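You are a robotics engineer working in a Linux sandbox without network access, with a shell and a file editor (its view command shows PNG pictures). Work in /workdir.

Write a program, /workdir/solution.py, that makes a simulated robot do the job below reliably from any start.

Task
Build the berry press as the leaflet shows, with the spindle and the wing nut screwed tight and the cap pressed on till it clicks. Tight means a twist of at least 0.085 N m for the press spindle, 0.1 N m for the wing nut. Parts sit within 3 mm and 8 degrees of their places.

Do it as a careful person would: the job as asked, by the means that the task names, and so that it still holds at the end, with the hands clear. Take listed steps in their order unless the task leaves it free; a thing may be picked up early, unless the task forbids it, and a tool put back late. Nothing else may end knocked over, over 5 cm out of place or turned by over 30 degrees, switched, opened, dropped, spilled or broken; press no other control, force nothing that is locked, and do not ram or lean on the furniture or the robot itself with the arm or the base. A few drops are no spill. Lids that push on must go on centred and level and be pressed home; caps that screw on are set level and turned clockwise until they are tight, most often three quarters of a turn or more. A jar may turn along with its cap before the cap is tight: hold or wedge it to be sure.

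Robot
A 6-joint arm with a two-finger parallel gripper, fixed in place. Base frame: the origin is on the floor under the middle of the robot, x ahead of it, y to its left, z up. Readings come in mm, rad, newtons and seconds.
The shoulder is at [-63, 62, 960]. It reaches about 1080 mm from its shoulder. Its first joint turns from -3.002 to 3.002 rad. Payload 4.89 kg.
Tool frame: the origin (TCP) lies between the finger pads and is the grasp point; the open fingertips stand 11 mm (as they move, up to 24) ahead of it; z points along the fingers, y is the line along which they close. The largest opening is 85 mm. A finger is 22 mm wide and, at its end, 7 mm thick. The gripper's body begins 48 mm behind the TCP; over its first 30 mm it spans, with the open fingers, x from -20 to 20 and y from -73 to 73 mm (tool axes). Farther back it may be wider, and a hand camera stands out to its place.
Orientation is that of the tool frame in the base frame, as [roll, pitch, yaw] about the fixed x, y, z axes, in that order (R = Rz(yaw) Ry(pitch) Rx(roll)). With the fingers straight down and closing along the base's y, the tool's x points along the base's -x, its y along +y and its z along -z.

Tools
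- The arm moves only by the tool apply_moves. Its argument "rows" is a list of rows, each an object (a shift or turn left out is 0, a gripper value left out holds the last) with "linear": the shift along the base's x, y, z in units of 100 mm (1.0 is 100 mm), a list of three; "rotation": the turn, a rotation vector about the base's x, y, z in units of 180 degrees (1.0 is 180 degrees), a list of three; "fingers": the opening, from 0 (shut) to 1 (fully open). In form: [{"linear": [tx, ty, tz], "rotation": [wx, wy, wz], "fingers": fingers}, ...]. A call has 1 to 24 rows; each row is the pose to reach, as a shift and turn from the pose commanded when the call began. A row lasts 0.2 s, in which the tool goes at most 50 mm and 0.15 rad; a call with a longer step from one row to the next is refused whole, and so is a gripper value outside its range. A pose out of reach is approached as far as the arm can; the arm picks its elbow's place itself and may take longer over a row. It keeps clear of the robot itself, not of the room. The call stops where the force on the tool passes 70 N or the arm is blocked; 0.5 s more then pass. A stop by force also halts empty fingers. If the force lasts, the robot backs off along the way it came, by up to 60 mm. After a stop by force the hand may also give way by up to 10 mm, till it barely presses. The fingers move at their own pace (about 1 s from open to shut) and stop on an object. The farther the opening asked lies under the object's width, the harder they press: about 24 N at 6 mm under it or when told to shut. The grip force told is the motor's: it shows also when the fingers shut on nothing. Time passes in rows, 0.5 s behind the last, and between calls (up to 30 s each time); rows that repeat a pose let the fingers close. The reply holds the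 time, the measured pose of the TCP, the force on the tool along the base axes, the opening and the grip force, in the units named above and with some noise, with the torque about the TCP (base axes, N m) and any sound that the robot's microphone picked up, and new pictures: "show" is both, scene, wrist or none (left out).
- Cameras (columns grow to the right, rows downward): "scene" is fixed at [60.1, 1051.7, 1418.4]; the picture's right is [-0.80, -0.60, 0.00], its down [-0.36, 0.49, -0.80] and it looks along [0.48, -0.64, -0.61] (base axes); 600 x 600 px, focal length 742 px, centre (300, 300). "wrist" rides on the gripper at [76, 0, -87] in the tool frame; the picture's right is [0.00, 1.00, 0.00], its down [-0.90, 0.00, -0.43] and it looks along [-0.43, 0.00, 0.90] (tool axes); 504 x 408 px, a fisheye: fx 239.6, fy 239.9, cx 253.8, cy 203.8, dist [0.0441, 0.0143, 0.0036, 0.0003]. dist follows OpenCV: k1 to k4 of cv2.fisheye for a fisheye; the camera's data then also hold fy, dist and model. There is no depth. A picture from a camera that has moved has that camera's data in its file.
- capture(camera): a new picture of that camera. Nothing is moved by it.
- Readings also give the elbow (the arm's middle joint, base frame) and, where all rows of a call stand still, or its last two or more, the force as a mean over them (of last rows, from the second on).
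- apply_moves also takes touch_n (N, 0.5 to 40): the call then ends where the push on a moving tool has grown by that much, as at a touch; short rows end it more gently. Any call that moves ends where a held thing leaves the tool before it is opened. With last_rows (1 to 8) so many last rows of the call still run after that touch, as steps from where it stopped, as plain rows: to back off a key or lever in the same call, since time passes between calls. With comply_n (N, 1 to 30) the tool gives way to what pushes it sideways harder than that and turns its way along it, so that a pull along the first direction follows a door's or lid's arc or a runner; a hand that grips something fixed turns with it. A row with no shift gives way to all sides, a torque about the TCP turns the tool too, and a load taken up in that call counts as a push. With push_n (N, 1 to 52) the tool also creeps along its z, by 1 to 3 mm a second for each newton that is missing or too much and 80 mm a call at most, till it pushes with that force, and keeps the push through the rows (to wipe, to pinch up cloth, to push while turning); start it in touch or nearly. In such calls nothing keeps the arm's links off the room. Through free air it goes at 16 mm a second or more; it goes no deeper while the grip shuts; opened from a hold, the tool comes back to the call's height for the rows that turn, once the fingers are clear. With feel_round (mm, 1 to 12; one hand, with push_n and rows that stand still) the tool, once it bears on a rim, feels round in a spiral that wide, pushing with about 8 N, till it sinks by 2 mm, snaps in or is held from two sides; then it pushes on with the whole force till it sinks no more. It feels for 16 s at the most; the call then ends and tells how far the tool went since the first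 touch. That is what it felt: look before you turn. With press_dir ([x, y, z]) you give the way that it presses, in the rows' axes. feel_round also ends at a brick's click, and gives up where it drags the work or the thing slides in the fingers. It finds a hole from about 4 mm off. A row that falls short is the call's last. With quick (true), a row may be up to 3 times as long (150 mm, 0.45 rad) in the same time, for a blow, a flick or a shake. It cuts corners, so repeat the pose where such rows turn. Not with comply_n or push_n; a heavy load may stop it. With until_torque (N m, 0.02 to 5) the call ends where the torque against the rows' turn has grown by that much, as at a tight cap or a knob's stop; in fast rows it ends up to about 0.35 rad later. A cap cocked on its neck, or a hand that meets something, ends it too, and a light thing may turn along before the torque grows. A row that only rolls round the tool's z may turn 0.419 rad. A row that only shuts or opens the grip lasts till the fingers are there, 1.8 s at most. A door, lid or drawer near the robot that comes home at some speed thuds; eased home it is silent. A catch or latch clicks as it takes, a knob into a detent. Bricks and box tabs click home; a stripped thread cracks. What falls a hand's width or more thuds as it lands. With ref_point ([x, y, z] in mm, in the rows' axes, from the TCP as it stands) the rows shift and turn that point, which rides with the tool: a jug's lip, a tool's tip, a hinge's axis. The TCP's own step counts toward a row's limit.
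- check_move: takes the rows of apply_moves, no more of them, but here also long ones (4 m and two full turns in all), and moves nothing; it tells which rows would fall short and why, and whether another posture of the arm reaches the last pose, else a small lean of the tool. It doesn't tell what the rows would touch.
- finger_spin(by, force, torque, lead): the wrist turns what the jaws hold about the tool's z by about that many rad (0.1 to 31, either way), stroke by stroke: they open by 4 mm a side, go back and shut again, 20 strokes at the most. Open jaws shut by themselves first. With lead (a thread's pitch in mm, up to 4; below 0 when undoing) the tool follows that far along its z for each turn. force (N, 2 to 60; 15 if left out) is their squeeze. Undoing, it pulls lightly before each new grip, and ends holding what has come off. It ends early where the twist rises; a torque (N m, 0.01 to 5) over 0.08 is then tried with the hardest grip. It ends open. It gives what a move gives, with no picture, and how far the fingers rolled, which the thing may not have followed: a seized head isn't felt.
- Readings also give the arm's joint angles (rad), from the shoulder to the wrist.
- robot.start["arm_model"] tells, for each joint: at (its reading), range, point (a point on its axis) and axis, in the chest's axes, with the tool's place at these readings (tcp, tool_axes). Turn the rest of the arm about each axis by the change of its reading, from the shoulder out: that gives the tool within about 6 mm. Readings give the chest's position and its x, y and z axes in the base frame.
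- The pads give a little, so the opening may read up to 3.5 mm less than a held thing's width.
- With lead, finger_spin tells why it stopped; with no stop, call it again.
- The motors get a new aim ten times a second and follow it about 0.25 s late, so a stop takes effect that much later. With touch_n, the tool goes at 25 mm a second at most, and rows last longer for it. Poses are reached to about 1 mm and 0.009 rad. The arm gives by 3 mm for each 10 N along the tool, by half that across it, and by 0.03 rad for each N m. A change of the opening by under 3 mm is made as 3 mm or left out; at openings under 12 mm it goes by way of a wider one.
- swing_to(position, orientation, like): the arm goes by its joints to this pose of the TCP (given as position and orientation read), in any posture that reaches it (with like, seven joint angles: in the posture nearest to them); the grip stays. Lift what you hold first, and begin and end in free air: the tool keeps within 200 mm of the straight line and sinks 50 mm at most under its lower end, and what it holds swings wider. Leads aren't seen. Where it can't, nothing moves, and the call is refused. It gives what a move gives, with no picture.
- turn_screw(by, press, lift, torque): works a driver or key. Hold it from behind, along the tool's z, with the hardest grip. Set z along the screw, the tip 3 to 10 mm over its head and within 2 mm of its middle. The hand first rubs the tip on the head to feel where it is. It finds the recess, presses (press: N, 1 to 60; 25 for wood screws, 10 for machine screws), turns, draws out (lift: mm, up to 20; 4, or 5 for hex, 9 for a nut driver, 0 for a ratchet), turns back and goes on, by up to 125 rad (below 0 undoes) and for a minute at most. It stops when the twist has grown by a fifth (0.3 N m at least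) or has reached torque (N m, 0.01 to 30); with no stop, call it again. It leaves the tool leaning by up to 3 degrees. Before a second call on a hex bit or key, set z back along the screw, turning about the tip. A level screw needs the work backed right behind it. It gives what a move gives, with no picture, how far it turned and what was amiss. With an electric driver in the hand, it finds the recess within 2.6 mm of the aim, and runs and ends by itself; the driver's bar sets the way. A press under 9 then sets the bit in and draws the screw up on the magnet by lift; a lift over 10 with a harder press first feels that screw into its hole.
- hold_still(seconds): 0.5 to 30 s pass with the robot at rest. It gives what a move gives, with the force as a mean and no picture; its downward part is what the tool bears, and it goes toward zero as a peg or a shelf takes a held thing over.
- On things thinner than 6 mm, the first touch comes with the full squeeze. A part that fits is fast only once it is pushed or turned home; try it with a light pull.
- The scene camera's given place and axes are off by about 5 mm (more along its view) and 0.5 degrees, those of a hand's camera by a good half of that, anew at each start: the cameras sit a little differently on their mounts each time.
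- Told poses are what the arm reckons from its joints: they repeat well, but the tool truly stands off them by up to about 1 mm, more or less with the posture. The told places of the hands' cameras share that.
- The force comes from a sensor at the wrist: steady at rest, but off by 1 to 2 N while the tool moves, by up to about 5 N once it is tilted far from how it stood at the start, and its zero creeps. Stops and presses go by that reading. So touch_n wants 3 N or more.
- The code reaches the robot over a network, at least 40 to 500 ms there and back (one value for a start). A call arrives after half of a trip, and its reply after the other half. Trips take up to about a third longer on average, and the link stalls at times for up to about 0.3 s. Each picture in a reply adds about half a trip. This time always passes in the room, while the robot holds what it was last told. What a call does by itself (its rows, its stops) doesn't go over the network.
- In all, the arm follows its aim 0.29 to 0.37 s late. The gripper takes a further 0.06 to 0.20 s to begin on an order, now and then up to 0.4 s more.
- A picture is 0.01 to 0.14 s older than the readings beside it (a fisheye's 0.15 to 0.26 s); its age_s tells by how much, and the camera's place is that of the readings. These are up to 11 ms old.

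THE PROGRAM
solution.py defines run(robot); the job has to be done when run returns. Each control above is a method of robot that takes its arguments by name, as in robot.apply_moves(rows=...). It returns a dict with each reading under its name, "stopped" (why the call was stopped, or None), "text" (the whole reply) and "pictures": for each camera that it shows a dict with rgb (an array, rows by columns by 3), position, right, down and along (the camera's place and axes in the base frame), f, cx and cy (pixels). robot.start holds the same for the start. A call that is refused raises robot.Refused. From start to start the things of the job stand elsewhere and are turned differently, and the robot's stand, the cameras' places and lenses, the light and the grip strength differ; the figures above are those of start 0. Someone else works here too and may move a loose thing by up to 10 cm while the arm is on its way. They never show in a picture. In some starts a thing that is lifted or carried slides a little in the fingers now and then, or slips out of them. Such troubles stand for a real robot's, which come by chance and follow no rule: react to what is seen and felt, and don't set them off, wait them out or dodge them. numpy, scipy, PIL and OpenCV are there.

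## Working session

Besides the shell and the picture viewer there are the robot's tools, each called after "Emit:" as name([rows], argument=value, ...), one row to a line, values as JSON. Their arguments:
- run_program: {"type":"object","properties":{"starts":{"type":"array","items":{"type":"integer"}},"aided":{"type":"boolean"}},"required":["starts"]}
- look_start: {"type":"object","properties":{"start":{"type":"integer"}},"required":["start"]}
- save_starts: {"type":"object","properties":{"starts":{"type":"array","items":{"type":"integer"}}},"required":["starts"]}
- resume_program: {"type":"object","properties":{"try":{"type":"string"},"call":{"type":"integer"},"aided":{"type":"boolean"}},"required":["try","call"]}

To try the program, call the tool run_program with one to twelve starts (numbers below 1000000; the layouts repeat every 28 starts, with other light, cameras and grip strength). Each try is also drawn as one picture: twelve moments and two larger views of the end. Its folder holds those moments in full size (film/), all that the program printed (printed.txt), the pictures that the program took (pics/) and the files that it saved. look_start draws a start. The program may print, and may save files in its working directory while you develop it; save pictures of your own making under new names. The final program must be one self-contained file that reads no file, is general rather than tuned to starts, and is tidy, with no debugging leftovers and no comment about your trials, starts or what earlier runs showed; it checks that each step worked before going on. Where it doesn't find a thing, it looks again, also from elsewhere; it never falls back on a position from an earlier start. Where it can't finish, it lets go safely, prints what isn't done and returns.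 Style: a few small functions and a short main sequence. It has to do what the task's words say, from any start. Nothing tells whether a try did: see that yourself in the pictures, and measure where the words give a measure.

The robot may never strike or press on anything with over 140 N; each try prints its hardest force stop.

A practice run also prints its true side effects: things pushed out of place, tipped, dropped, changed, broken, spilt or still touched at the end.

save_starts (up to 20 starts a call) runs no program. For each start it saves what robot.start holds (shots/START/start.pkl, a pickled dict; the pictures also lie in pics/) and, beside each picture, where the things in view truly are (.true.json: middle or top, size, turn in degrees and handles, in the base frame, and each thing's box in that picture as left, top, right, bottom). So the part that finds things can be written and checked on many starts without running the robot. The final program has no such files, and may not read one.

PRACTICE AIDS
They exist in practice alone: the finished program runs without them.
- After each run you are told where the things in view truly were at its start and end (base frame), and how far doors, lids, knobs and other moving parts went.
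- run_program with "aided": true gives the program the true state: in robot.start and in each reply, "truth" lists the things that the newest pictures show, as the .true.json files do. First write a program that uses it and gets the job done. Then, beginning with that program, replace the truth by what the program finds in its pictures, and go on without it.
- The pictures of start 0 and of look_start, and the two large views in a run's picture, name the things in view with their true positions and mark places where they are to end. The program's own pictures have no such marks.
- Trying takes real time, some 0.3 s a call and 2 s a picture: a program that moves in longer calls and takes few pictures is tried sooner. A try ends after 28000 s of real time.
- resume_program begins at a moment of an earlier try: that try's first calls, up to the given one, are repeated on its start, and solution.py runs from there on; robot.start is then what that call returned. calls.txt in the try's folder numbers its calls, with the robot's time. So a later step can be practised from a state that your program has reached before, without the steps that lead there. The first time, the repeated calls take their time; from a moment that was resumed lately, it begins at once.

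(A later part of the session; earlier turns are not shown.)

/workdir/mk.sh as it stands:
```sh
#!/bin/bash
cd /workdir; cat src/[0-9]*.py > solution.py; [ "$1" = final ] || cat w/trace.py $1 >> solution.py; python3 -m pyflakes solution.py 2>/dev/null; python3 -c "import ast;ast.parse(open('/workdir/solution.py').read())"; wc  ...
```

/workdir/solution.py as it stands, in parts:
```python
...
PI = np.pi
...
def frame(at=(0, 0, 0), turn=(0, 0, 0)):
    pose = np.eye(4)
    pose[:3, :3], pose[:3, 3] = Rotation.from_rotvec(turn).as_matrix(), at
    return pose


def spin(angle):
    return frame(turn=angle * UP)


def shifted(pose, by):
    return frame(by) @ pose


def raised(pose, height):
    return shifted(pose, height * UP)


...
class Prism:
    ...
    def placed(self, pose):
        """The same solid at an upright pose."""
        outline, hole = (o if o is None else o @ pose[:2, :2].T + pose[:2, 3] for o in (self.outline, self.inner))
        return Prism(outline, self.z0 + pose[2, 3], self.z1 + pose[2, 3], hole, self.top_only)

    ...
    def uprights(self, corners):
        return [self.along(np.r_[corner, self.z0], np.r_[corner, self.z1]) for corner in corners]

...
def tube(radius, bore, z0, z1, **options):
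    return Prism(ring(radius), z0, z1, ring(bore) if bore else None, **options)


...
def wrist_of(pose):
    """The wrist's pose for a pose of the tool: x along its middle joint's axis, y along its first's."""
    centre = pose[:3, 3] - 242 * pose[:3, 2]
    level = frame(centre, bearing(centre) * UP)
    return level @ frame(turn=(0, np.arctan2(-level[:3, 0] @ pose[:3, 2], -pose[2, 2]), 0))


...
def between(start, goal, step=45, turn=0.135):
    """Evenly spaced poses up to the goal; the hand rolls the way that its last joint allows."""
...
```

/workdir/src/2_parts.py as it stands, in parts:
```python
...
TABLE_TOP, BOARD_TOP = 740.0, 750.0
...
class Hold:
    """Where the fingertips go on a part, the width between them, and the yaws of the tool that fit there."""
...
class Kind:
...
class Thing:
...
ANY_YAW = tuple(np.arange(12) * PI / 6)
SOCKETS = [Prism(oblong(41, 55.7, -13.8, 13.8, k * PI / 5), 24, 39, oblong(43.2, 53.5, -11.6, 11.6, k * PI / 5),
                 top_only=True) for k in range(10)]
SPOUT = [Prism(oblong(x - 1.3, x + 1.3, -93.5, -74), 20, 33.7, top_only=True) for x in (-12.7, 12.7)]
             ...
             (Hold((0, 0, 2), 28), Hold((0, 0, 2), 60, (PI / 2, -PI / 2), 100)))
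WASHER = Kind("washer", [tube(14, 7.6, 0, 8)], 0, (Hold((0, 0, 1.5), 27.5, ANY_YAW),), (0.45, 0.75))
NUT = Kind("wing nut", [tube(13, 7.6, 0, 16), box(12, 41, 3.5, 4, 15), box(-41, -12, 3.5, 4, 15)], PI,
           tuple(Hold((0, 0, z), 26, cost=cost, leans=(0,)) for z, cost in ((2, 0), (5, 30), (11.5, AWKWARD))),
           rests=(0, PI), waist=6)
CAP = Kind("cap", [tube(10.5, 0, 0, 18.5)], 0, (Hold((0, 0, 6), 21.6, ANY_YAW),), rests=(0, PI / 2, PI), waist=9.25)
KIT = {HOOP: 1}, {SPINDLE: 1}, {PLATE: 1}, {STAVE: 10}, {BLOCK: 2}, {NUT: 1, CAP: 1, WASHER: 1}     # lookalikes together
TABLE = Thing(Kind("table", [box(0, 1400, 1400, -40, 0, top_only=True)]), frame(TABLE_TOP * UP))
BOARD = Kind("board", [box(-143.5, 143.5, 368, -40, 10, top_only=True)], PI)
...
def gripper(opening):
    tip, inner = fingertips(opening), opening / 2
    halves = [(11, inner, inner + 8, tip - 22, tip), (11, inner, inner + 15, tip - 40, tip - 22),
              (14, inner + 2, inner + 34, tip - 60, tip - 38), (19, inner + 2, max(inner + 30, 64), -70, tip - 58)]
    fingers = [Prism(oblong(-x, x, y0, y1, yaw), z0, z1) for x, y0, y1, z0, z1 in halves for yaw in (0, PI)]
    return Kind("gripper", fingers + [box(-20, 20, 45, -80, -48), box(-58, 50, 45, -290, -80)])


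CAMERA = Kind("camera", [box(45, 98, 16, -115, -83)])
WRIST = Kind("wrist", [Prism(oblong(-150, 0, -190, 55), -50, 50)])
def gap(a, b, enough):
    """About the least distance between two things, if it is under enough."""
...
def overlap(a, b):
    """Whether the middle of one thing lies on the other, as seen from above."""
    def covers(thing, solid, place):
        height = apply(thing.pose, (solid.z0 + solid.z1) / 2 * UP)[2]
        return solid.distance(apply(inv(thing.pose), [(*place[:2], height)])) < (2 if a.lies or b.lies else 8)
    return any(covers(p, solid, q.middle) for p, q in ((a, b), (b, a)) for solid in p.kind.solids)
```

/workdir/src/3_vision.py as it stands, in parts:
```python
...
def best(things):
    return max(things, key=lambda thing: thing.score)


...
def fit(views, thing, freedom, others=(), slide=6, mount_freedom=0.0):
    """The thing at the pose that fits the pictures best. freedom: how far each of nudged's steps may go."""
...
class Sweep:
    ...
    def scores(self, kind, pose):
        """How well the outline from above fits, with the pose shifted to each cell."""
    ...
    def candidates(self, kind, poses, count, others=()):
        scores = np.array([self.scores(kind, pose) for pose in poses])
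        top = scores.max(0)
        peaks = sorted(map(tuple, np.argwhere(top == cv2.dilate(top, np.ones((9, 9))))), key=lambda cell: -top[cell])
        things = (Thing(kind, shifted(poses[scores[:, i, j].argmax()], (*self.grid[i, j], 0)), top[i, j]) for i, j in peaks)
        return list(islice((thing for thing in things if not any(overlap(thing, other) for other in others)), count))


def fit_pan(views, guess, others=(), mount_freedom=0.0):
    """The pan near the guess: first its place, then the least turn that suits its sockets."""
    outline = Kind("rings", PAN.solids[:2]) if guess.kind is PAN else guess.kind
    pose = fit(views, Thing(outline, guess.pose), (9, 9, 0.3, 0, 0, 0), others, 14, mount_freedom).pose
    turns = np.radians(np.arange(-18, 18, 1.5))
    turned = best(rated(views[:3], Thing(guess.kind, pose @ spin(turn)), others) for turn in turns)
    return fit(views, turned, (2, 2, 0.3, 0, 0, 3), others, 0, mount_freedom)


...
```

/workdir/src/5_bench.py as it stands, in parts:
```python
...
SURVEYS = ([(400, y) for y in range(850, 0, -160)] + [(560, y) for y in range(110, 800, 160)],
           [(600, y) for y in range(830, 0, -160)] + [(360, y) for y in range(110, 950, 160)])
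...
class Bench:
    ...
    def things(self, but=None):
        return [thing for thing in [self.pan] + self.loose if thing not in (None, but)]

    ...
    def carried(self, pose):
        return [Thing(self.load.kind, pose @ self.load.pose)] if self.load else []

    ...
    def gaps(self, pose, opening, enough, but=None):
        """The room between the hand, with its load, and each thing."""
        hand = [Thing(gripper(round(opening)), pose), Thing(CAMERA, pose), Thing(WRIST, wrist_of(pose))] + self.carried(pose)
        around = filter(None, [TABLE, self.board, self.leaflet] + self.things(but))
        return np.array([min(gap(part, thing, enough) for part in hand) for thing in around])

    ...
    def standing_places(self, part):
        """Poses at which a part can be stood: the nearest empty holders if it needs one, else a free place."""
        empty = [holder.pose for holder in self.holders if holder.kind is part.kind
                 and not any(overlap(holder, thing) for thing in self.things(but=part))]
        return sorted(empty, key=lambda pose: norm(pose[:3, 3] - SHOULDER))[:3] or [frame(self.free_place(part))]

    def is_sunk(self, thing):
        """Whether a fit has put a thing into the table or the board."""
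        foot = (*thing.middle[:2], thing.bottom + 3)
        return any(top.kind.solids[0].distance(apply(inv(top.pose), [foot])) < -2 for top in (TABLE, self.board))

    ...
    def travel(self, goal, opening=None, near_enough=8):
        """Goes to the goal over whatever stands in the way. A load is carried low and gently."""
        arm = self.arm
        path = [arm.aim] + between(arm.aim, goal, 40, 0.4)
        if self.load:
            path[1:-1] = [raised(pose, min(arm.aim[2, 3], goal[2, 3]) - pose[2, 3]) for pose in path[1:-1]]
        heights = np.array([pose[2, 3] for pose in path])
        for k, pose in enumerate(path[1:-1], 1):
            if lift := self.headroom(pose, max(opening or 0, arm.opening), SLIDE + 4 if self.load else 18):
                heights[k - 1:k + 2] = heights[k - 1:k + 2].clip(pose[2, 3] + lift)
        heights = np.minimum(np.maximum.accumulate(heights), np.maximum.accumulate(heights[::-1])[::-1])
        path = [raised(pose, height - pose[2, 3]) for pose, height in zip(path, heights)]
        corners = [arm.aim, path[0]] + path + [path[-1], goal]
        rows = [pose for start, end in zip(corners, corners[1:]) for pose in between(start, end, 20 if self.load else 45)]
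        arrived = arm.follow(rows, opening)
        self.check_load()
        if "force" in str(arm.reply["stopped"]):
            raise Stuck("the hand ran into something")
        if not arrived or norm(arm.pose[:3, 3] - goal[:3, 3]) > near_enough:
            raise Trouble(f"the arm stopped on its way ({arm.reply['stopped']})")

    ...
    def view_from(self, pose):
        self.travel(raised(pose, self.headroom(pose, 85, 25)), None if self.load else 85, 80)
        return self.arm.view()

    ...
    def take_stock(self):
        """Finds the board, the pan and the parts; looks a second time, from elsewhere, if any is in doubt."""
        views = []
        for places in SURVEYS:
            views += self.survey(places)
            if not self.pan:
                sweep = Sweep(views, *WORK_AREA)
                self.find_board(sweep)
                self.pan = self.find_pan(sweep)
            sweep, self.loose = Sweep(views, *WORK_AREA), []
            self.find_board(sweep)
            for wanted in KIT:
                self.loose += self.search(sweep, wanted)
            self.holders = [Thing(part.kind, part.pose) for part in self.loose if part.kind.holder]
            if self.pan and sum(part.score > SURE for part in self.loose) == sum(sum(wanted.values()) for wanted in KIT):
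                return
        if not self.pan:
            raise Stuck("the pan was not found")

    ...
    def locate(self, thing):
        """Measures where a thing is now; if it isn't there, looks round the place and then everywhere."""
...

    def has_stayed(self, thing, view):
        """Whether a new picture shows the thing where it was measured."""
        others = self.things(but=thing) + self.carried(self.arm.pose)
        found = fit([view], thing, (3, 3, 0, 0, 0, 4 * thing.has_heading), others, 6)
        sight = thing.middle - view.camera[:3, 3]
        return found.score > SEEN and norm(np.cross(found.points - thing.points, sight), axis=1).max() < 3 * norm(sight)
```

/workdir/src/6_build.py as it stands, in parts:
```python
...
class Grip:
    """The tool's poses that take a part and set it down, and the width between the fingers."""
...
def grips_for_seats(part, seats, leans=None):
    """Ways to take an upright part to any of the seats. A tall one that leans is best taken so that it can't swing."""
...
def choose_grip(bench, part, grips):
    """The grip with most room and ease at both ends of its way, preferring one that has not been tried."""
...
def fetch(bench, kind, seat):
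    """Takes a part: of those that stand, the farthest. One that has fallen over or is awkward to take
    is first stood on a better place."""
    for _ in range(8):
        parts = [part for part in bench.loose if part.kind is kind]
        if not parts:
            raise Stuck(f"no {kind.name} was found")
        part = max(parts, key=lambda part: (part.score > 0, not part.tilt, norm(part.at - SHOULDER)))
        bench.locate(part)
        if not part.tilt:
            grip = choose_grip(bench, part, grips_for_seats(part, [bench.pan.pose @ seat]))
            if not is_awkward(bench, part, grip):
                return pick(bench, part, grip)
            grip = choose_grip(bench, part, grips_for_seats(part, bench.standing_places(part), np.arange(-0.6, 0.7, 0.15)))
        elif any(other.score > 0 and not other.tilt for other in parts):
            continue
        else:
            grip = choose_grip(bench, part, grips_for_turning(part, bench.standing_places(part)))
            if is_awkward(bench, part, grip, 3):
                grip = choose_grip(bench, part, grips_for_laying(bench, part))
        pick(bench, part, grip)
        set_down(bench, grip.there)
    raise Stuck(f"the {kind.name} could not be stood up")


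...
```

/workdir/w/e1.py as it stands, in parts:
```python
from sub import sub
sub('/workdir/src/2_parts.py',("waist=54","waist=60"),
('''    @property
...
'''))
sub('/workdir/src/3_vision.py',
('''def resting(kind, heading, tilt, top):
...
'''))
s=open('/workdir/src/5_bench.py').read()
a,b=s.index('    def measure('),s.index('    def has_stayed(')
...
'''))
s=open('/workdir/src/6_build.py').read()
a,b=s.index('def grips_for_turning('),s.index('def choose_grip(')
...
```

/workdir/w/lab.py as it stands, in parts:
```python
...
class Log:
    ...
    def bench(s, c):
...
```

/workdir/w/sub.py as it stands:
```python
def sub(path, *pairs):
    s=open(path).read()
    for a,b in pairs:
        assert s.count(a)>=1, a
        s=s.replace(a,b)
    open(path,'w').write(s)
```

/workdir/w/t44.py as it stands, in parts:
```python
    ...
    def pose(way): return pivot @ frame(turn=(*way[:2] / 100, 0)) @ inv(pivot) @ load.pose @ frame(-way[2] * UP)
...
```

```bash
cd /workdir/w && python3 - <<'E'
from sub import sub
sub('/workdir/src/5_bench.py',
('''    def has_stayed(self''','''    def locate_neighbours(self, part):
        """Measures anew whatever may have been moved up against a part."""
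        for thing in self.things(but=part):
            if thing.score > 0 and not thing.kind.holder and gap(part, thing, 130) < 130:
                self.locate(thing)

    def has_stayed(self'''))
sub('/workdir/src/6_build.py',
('''        bench.locate(part)
        if not part.tilt:''','''        if part.score == 0:
            bench.locate_neighbours(part)
        bench.locate(part)
        if not part.tilt:'''))
E
cd .. && awk 'length>120 {print FILENAME":"FNR": "length": "$0}' src/*.py
```

```text
src/2_parts.py:34: 123:         edges = [solid.rims for solid in self.solids] + [edge for solid in boxes for edge in solid.uprights(solid.outline)]
src/2_parts.py:94: 123: PAN = Kind("pan", [tube(74.3, 70.7, 0, 34, top_only=True), tube(11.4, 5, 20, 34, top_only=True)] + SPOUT + SOCKETS, 2 * PI)
src/2_parts.py:100: 122:             (Hold((71, 0, 2), 12, (0,)), Hold((-71, 0, 2), 12, (PI,)),       # with the camera over the ring, if it can be
src/2_parts.py:104: 128: PLATE = Kind("plate", [tube(38.5, 0, 0, 12), tube(15, 7.5, 12, 66)], 0, (Hold((0, 0, 52), 29.5, ANY_YAW, leans=(0,)),), (0.16,))
src/2_parts.py:112: 121: KIT = {HOOP: 1}, {SPINDLE: 1}, {PLATE: 1}, {STAVE: 10}, {BLOCK: 2}, {NUT: 1, CAP: 1, WASHER: 1}     # lookalikes together
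src/3_vision.py:104: 124:     return np.stack([v[..., 0] ** 2 - v[..., 1] ** 2, 2 * v[..., 0] * v[..., 1]], -1) / ((v ** 2).sum(-1) + 1e-9)[..., None]
src/3_vision.py:207: 124:         things = (Thing(kind, shifted(poses[scores[:, i, j].argmax()], (*self.grid[i, j], 0)), top[i, j]) for i, j in peaks)
src/3_vision.py:254: 128:     leaning = [spin(turn) @ frame((0, 0, TABLE_TOP + 6), (lean, 0, 0)) for lean in kind.leans for turn in np.arange(8) * PI / 4]
src/5_bench.py:39: 125:         self.pan.kind = Kind(PAN.name, self.pan.kind.solids + [solid.placed(seat) for solid in part.kind.solids], PAN.period)
src/5_bench.py:51: 125:         hand = [Thing(gripper(round(opening)), pose), Thing(CAMERA, pose), Thing(WRIST, wrist_of(pose))] + self.carried(pose)
src/5_bench.py:74: 124:         return next((lift for lift in range(0, 200, 10) if self.gaps(raised(pose, lift), opening, room).min() >= room), 200)
src/5_bench.py:93: 122:         rows = [pose for start, end in zip(corners, corners[1:]) for pose in between(start, end, 20 if self.load else 45)]
src/5_bench.py:120: 121:         return [self.view_from(pose) for pose in sorted(poses, key=lambda pose: norm(pose[:3, 3] - self.arm.aim[:3, 3]))]
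src/5_bench.py:142: 124:         self.board = best(fit(sweep.views, guess, (3, 3, 0, 0, 0, 1), (), 2) for guess in sweep.candidates(BOARD, poses, 6))
src/5_bench.py:148: 124:         ways = [(kind, tilt) for kind in wanted for tilt in kind.rests if tilt < PI and (but or not (tilt and kind.holder))]
src/5_bench.py:154: 126:             if missing[thing.kind] and not self.is_sunk(thing) and not any(overlap(thing, other) for other in others + found):
src/5_bench.py:173: 121:             if self.pan and sum(part.score > SURE for part in self.loose) == sum(sum(wanted.values()) for wanted in KIT):
src/6_build.py:52: 124:     return [Grip(here @ spin(roll), there @ spin(roll), width, cost + 20 * (lean * np.cos(roll) > 0.6)) for roll in (0, PI)]
src/6_build.py:168: 123:             grip = choose_grip(bench, part, grips_for_seats(part, bench.standing_places(part), np.arange(-0.6, 0.7, 0.15)))
```

```bash
cd /workdir && rm -rf w/src_031 && cp -r src w/src_031 && cd w && python3 - <<'E'
from sub import sub
sub('/workdir/src/2_parts.py',
('''        edges = [solid.rims for solid in self.solids] + [edge for solid in boxes for edge in solid.uprights(solid.outline)]
        return np.vstack(corners + [edge[:, :3] for edge in edges])''',
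'''        uprights = [edge[:, :3] for solid in boxes for edge in solid.uprights(solid.outline)]
        return np.vstack(corners + [solid.rims[:, :3] for solid in self.solids] + uprights)'''),
('''PAN = Kind("pan", [tube(74.3, 70.7, 0, 34, top_only=True), tube(11.4, 5, 20, 34, top_only=True)] + SPOUT + SOCKETS, 2 * PI)''',
'''RIM_AND_BOSS = [tube(74.3, 70.7, 0, 34, top_only=True), tube(11.4, 5, 20, 34, top_only=True)]
PAN = Kind("pan", RIM_AND_BOSS + SPOUT + SOCKETS, 2 * PI)'''),
('''(PI,)),       # with the camera over the ring, if it can be''','''(PI,)),      # best with the camera over the ring'''),
('''PLATE = Kind("plate", [tube(38.5, 0, 0, 12), tube(15, 7.5, 12, 66)], 0, (Hold((0, 0, 52), 29.5, ANY_YAW, leans=(0,)),), (0.16,))''',
'''PLATE = Kind("plate", [tube(38.5, 0, 0, 12), tube(15, 7.5, 12, 66)], 0,
             (Hold((0, 0, 52), 29.5, ANY_YAW, leans=(0,)),), leans=(0.16,))'''),
('''(Hold((0, 0, 1.5), 27.5, ANY_YAW),), (0.45, 0.75))''','''(Hold((0, 0, 1.5), 27.5, ANY_YAW),), leans=(0.45, 0.75))'''),
('''{NUT: 1, CAP: 1, WASHER: 1}     # lookalikes together''','''{NUT: 1, CAP: 1, WASHER: 1}   # lookalikes together'''),
)
sub('/workdir/src/3_vision.py',
('''    return np.stack([v[..., 0] ** 2 - v[..., 1] ** 2, 2 * v[..., 0] * v[..., 1]], -1) / ((v ** 2).sum(-1) + 1e-9)[..., None]''',
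'''    x, y = v[..., :1], v[..., 1:]
    return np.concatenate([x * x - y * y, 2 * x * y], -1) / (x * x + y * y + 1e-9)'''),
('''        peaks = sorted(map(tuple, np.argwhere(top == cv2.dilate(top, np.ones((9, 9))))), key=lambda cell: -top[cell])
        things = (Thing(kind, shifted(poses[scores[:, i, j].argmax()], (*self.grid[i, j], 0)), top[i, j]) for i, j in peaks)
''','''        peaks = map(tuple, np.argwhere(top == cv2.dilate(top, np.ones((9, 9)))))
        things = (Thing(kind, shifted(poses[scores[:, i, j].argmax()], (*self.grid[i, j], 0)), top[i, j])
                  for i, j in sorted(peaks, key=lambda cell: -top[cell]))
'''),
('''Kind("rings", PAN.solids[:2])''','''Kind("rings", RIM_AND_BOSS)'''),
('''    leaning = [spin(turn) @ frame((0, 0, TABLE_TOP + 6), (lean, 0, 0)) for lean in kind.leans for turn in np.arange(8) * PI / 4]
''','''    leaning = [spin(k * PI / 4) @ frame((0, 0, TABLE_TOP + 6), (lean, 0, 0)) for lean in kind.leans for k in range(8)]
'''),
)
sub('/workdir/src/5_bench.py',
('''        self.pan.kind = Kind(PAN.name, self.pan.kind.solids + [solid.placed(seat) for solid in part.kind.solids], PAN.period)''',
'''        solids = [solid.placed(seat) for solid in part.kind.solids]
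        self.pan.kind = Kind(PAN.name, self.pan.kind.solids + solids, PAN.period)'''),
('''        hand = [Thing(gripper(round(opening)), pose), Thing(CAMERA, pose), Thing(WRIST, wrist_of(pose))] + self.carried(pose)
        around = filter(None, [TABLE, self.board, self.leaflet] + self.things(but))
        return np.array([min(gap(part, thing, enough) for part in hand) for thing in around])''',
'''        hand = [Thing(gripper(round(opening)), pose), Thing(CAMERA, pose), Thing(WRIST, wrist_of(pose))]
        around = filter(None, [TABLE, self.board, self.leaflet] + self.things(but))
        return np.array([min(gap(part, thing, enough) for part in hand + self.carried(pose)) for thing in around])'''),
('''        return next((lift for lift in range(0, 200, 10) if self.gaps(raised(pose, lift), opening, room).min() >= room), 200)''',
'''        lifts = (lift for lift in range(0, 200, 10) if self.gaps(raised(pose, lift), opening, room).min() >= room)
        return next(lifts, 200)'''),
('''        corners = [arm.aim, path[0]] + path + [path[-1], goal]
        rows = [pose for start, end in zip(corners, corners[1:]) for pose in between(start, end, 20 if self.load else 45)]
''','''        corners, step = [arm.aim, path[0]] + path + [path[-1], goal], 20 if self.load else 45
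        rows = [pose for start, end in zip(corners, corners[1:]) for pose in between(start, end, step)]
'''),
('''        return [self.view_from(pose) for pose in sorted(poses, key=lambda pose: norm(pose[:3, 3] - self.arm.aim[:3, 3]))]''',
'''        poses.sort(key=lambda pose: norm(pose[:3, 3] - self.arm.aim[:3, 3]))
        return [self.view_from(pose) for pose in poses]'''),
('''        self.board = best(fit(sweep.views, guess, (3, 3, 0, 0, 0, 1), (), 2) for guess in sweep.candidates(BOARD, poses, 6))''',
'''        guesses = sweep.candidates(BOARD, poses, 6)
        self.board = best(fit(sweep.views, guess, (3, 3, 0, 0, 0, 1), (), 2) for guess in guesses)'''),
('''        ways = [(kind, tilt) for kind in wanted for tilt in kind.rests if tilt < PI and (but or not (tilt and kind.holder))]
''','''        ways = [(kind, tilt) for kind in wanted for tilt in kind.rests
                if tilt < PI and (but or not (tilt and kind.holder))]
'''),
('''            if missing[thing.kind] and not self.is_sunk(thing) and not any(overlap(thing, other) for other in others + found):
''','''            is_clear = not self.is_sunk(thing) and not any(overlap(thing, other) for other in others + found)
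            if missing[thing.kind] and is_clear:
'''),
('''        views = []
        for places in SURVEYS:''','''        views, count = [], sum(sum(wanted.values()) for wanted in KIT)
        for places in SURVEYS:'''),
('''== sum(sum(wanted.values()) for wanted in KIT):''','''== count:'''),
)
sub('/workdir/src/6_build.py',
('''    return [Grip(here @ spin(roll), there @ spin(roll), width, cost + 20 * (lean * np.cos(roll) > 0.6)) for roll in (0, PI)]''',
'''    return [Grip(here @ spin(roll), there @ spin(roll), width, cost + 20 * (lean * np.cos(roll) > 0.6))
            for roll in (0, PI)]'''),
('''            grip = choose_grip(bench, part, grips_for_seats(part, bench.standing_places(part), np.arange(-0.6, 0.7, 0.15)))''',
'''            leans = np.arange(-0.6, 0.7, 0.15)
            grip = choose_grip(bench, part, grips_for_seats(part, bench.standing_places(part), leans))'''),
)
E
cd .. && awk 'length>120 {print FILENAME":"FNR": "length": "$0}' src/*.py; ./mk.sh final; python3 -m pyflakes solution.py; python3 -m pycodestyle --max-line-length=120 solution.py 2>&1 | head; cat w/inv.py
```

```text
1293 solution.py
python3.13: No module named pycodestyle
exec(open('/workdir/w/lab.py').read())
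def survey_of(s):
    if '_' in s:
        L=Log(s); V=[L.view(c) for c in L.ids[:11]]; b=L.bench(L.ids[17]); return V,b.pan.pose
    V,L,mount=load(f'runs/016_start{s}'); mount[:],pan=pickle.load(open(f'w/cal{s}.pkl','rb')); return [V[f's{k}'] for k in range(11)],pan
for s in sys.argv[1:]:
    V,pan=survey_of(s); sw=Sweep(V,*WORK_AREA); b=Bench.__new__(Bench); b.find_board(sw)
    b.pan=Thing(PAN,pan); b.loose=[]; t0=time.time()
    for g in KIT: b.loose+=b.search(sw,g)
    st=[t.score for t in b.loose if t.kind is STAVE]
    print(s,round(time.time()-t0),f'st {len(st)} {min(st):.2f} oth {min(t.score for t in b.loose if t.kind is not STAVE):.2f} |',' '.join(f'{x.kind.name[:3]} {x.at[0]:.0f},{x.at[1]:.0f},{x.at[2]:.0f}/{np.degrees(np.arccos(x.pose[2,2].clip(-1,1))):.0f}:{x.score:.2f}' for x in b.loose[-3:]),flush=True)
python3.13: No module named pyflakes
```

```bash
cd /workdir && python3 w/inv.py 031_start70 031_start76 2>&1 | cut -c1-220; ./mk.sh final; rm -rf w/src_032; cp -r src w/src_032
```

```text
031_start70 21 st 10 0.26 oth 0.39 | cap 299,321,750/0:0.71 was 498,138,740/0:0.66 win 333,175,756/180:0.50
031_start76 24 st 10 0.23 oth 0.39 | was 400,265,750/0:0.54 cap 369,140,750/90:0.49 win 455,112,756/180:0.39
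1293 solution.py
```

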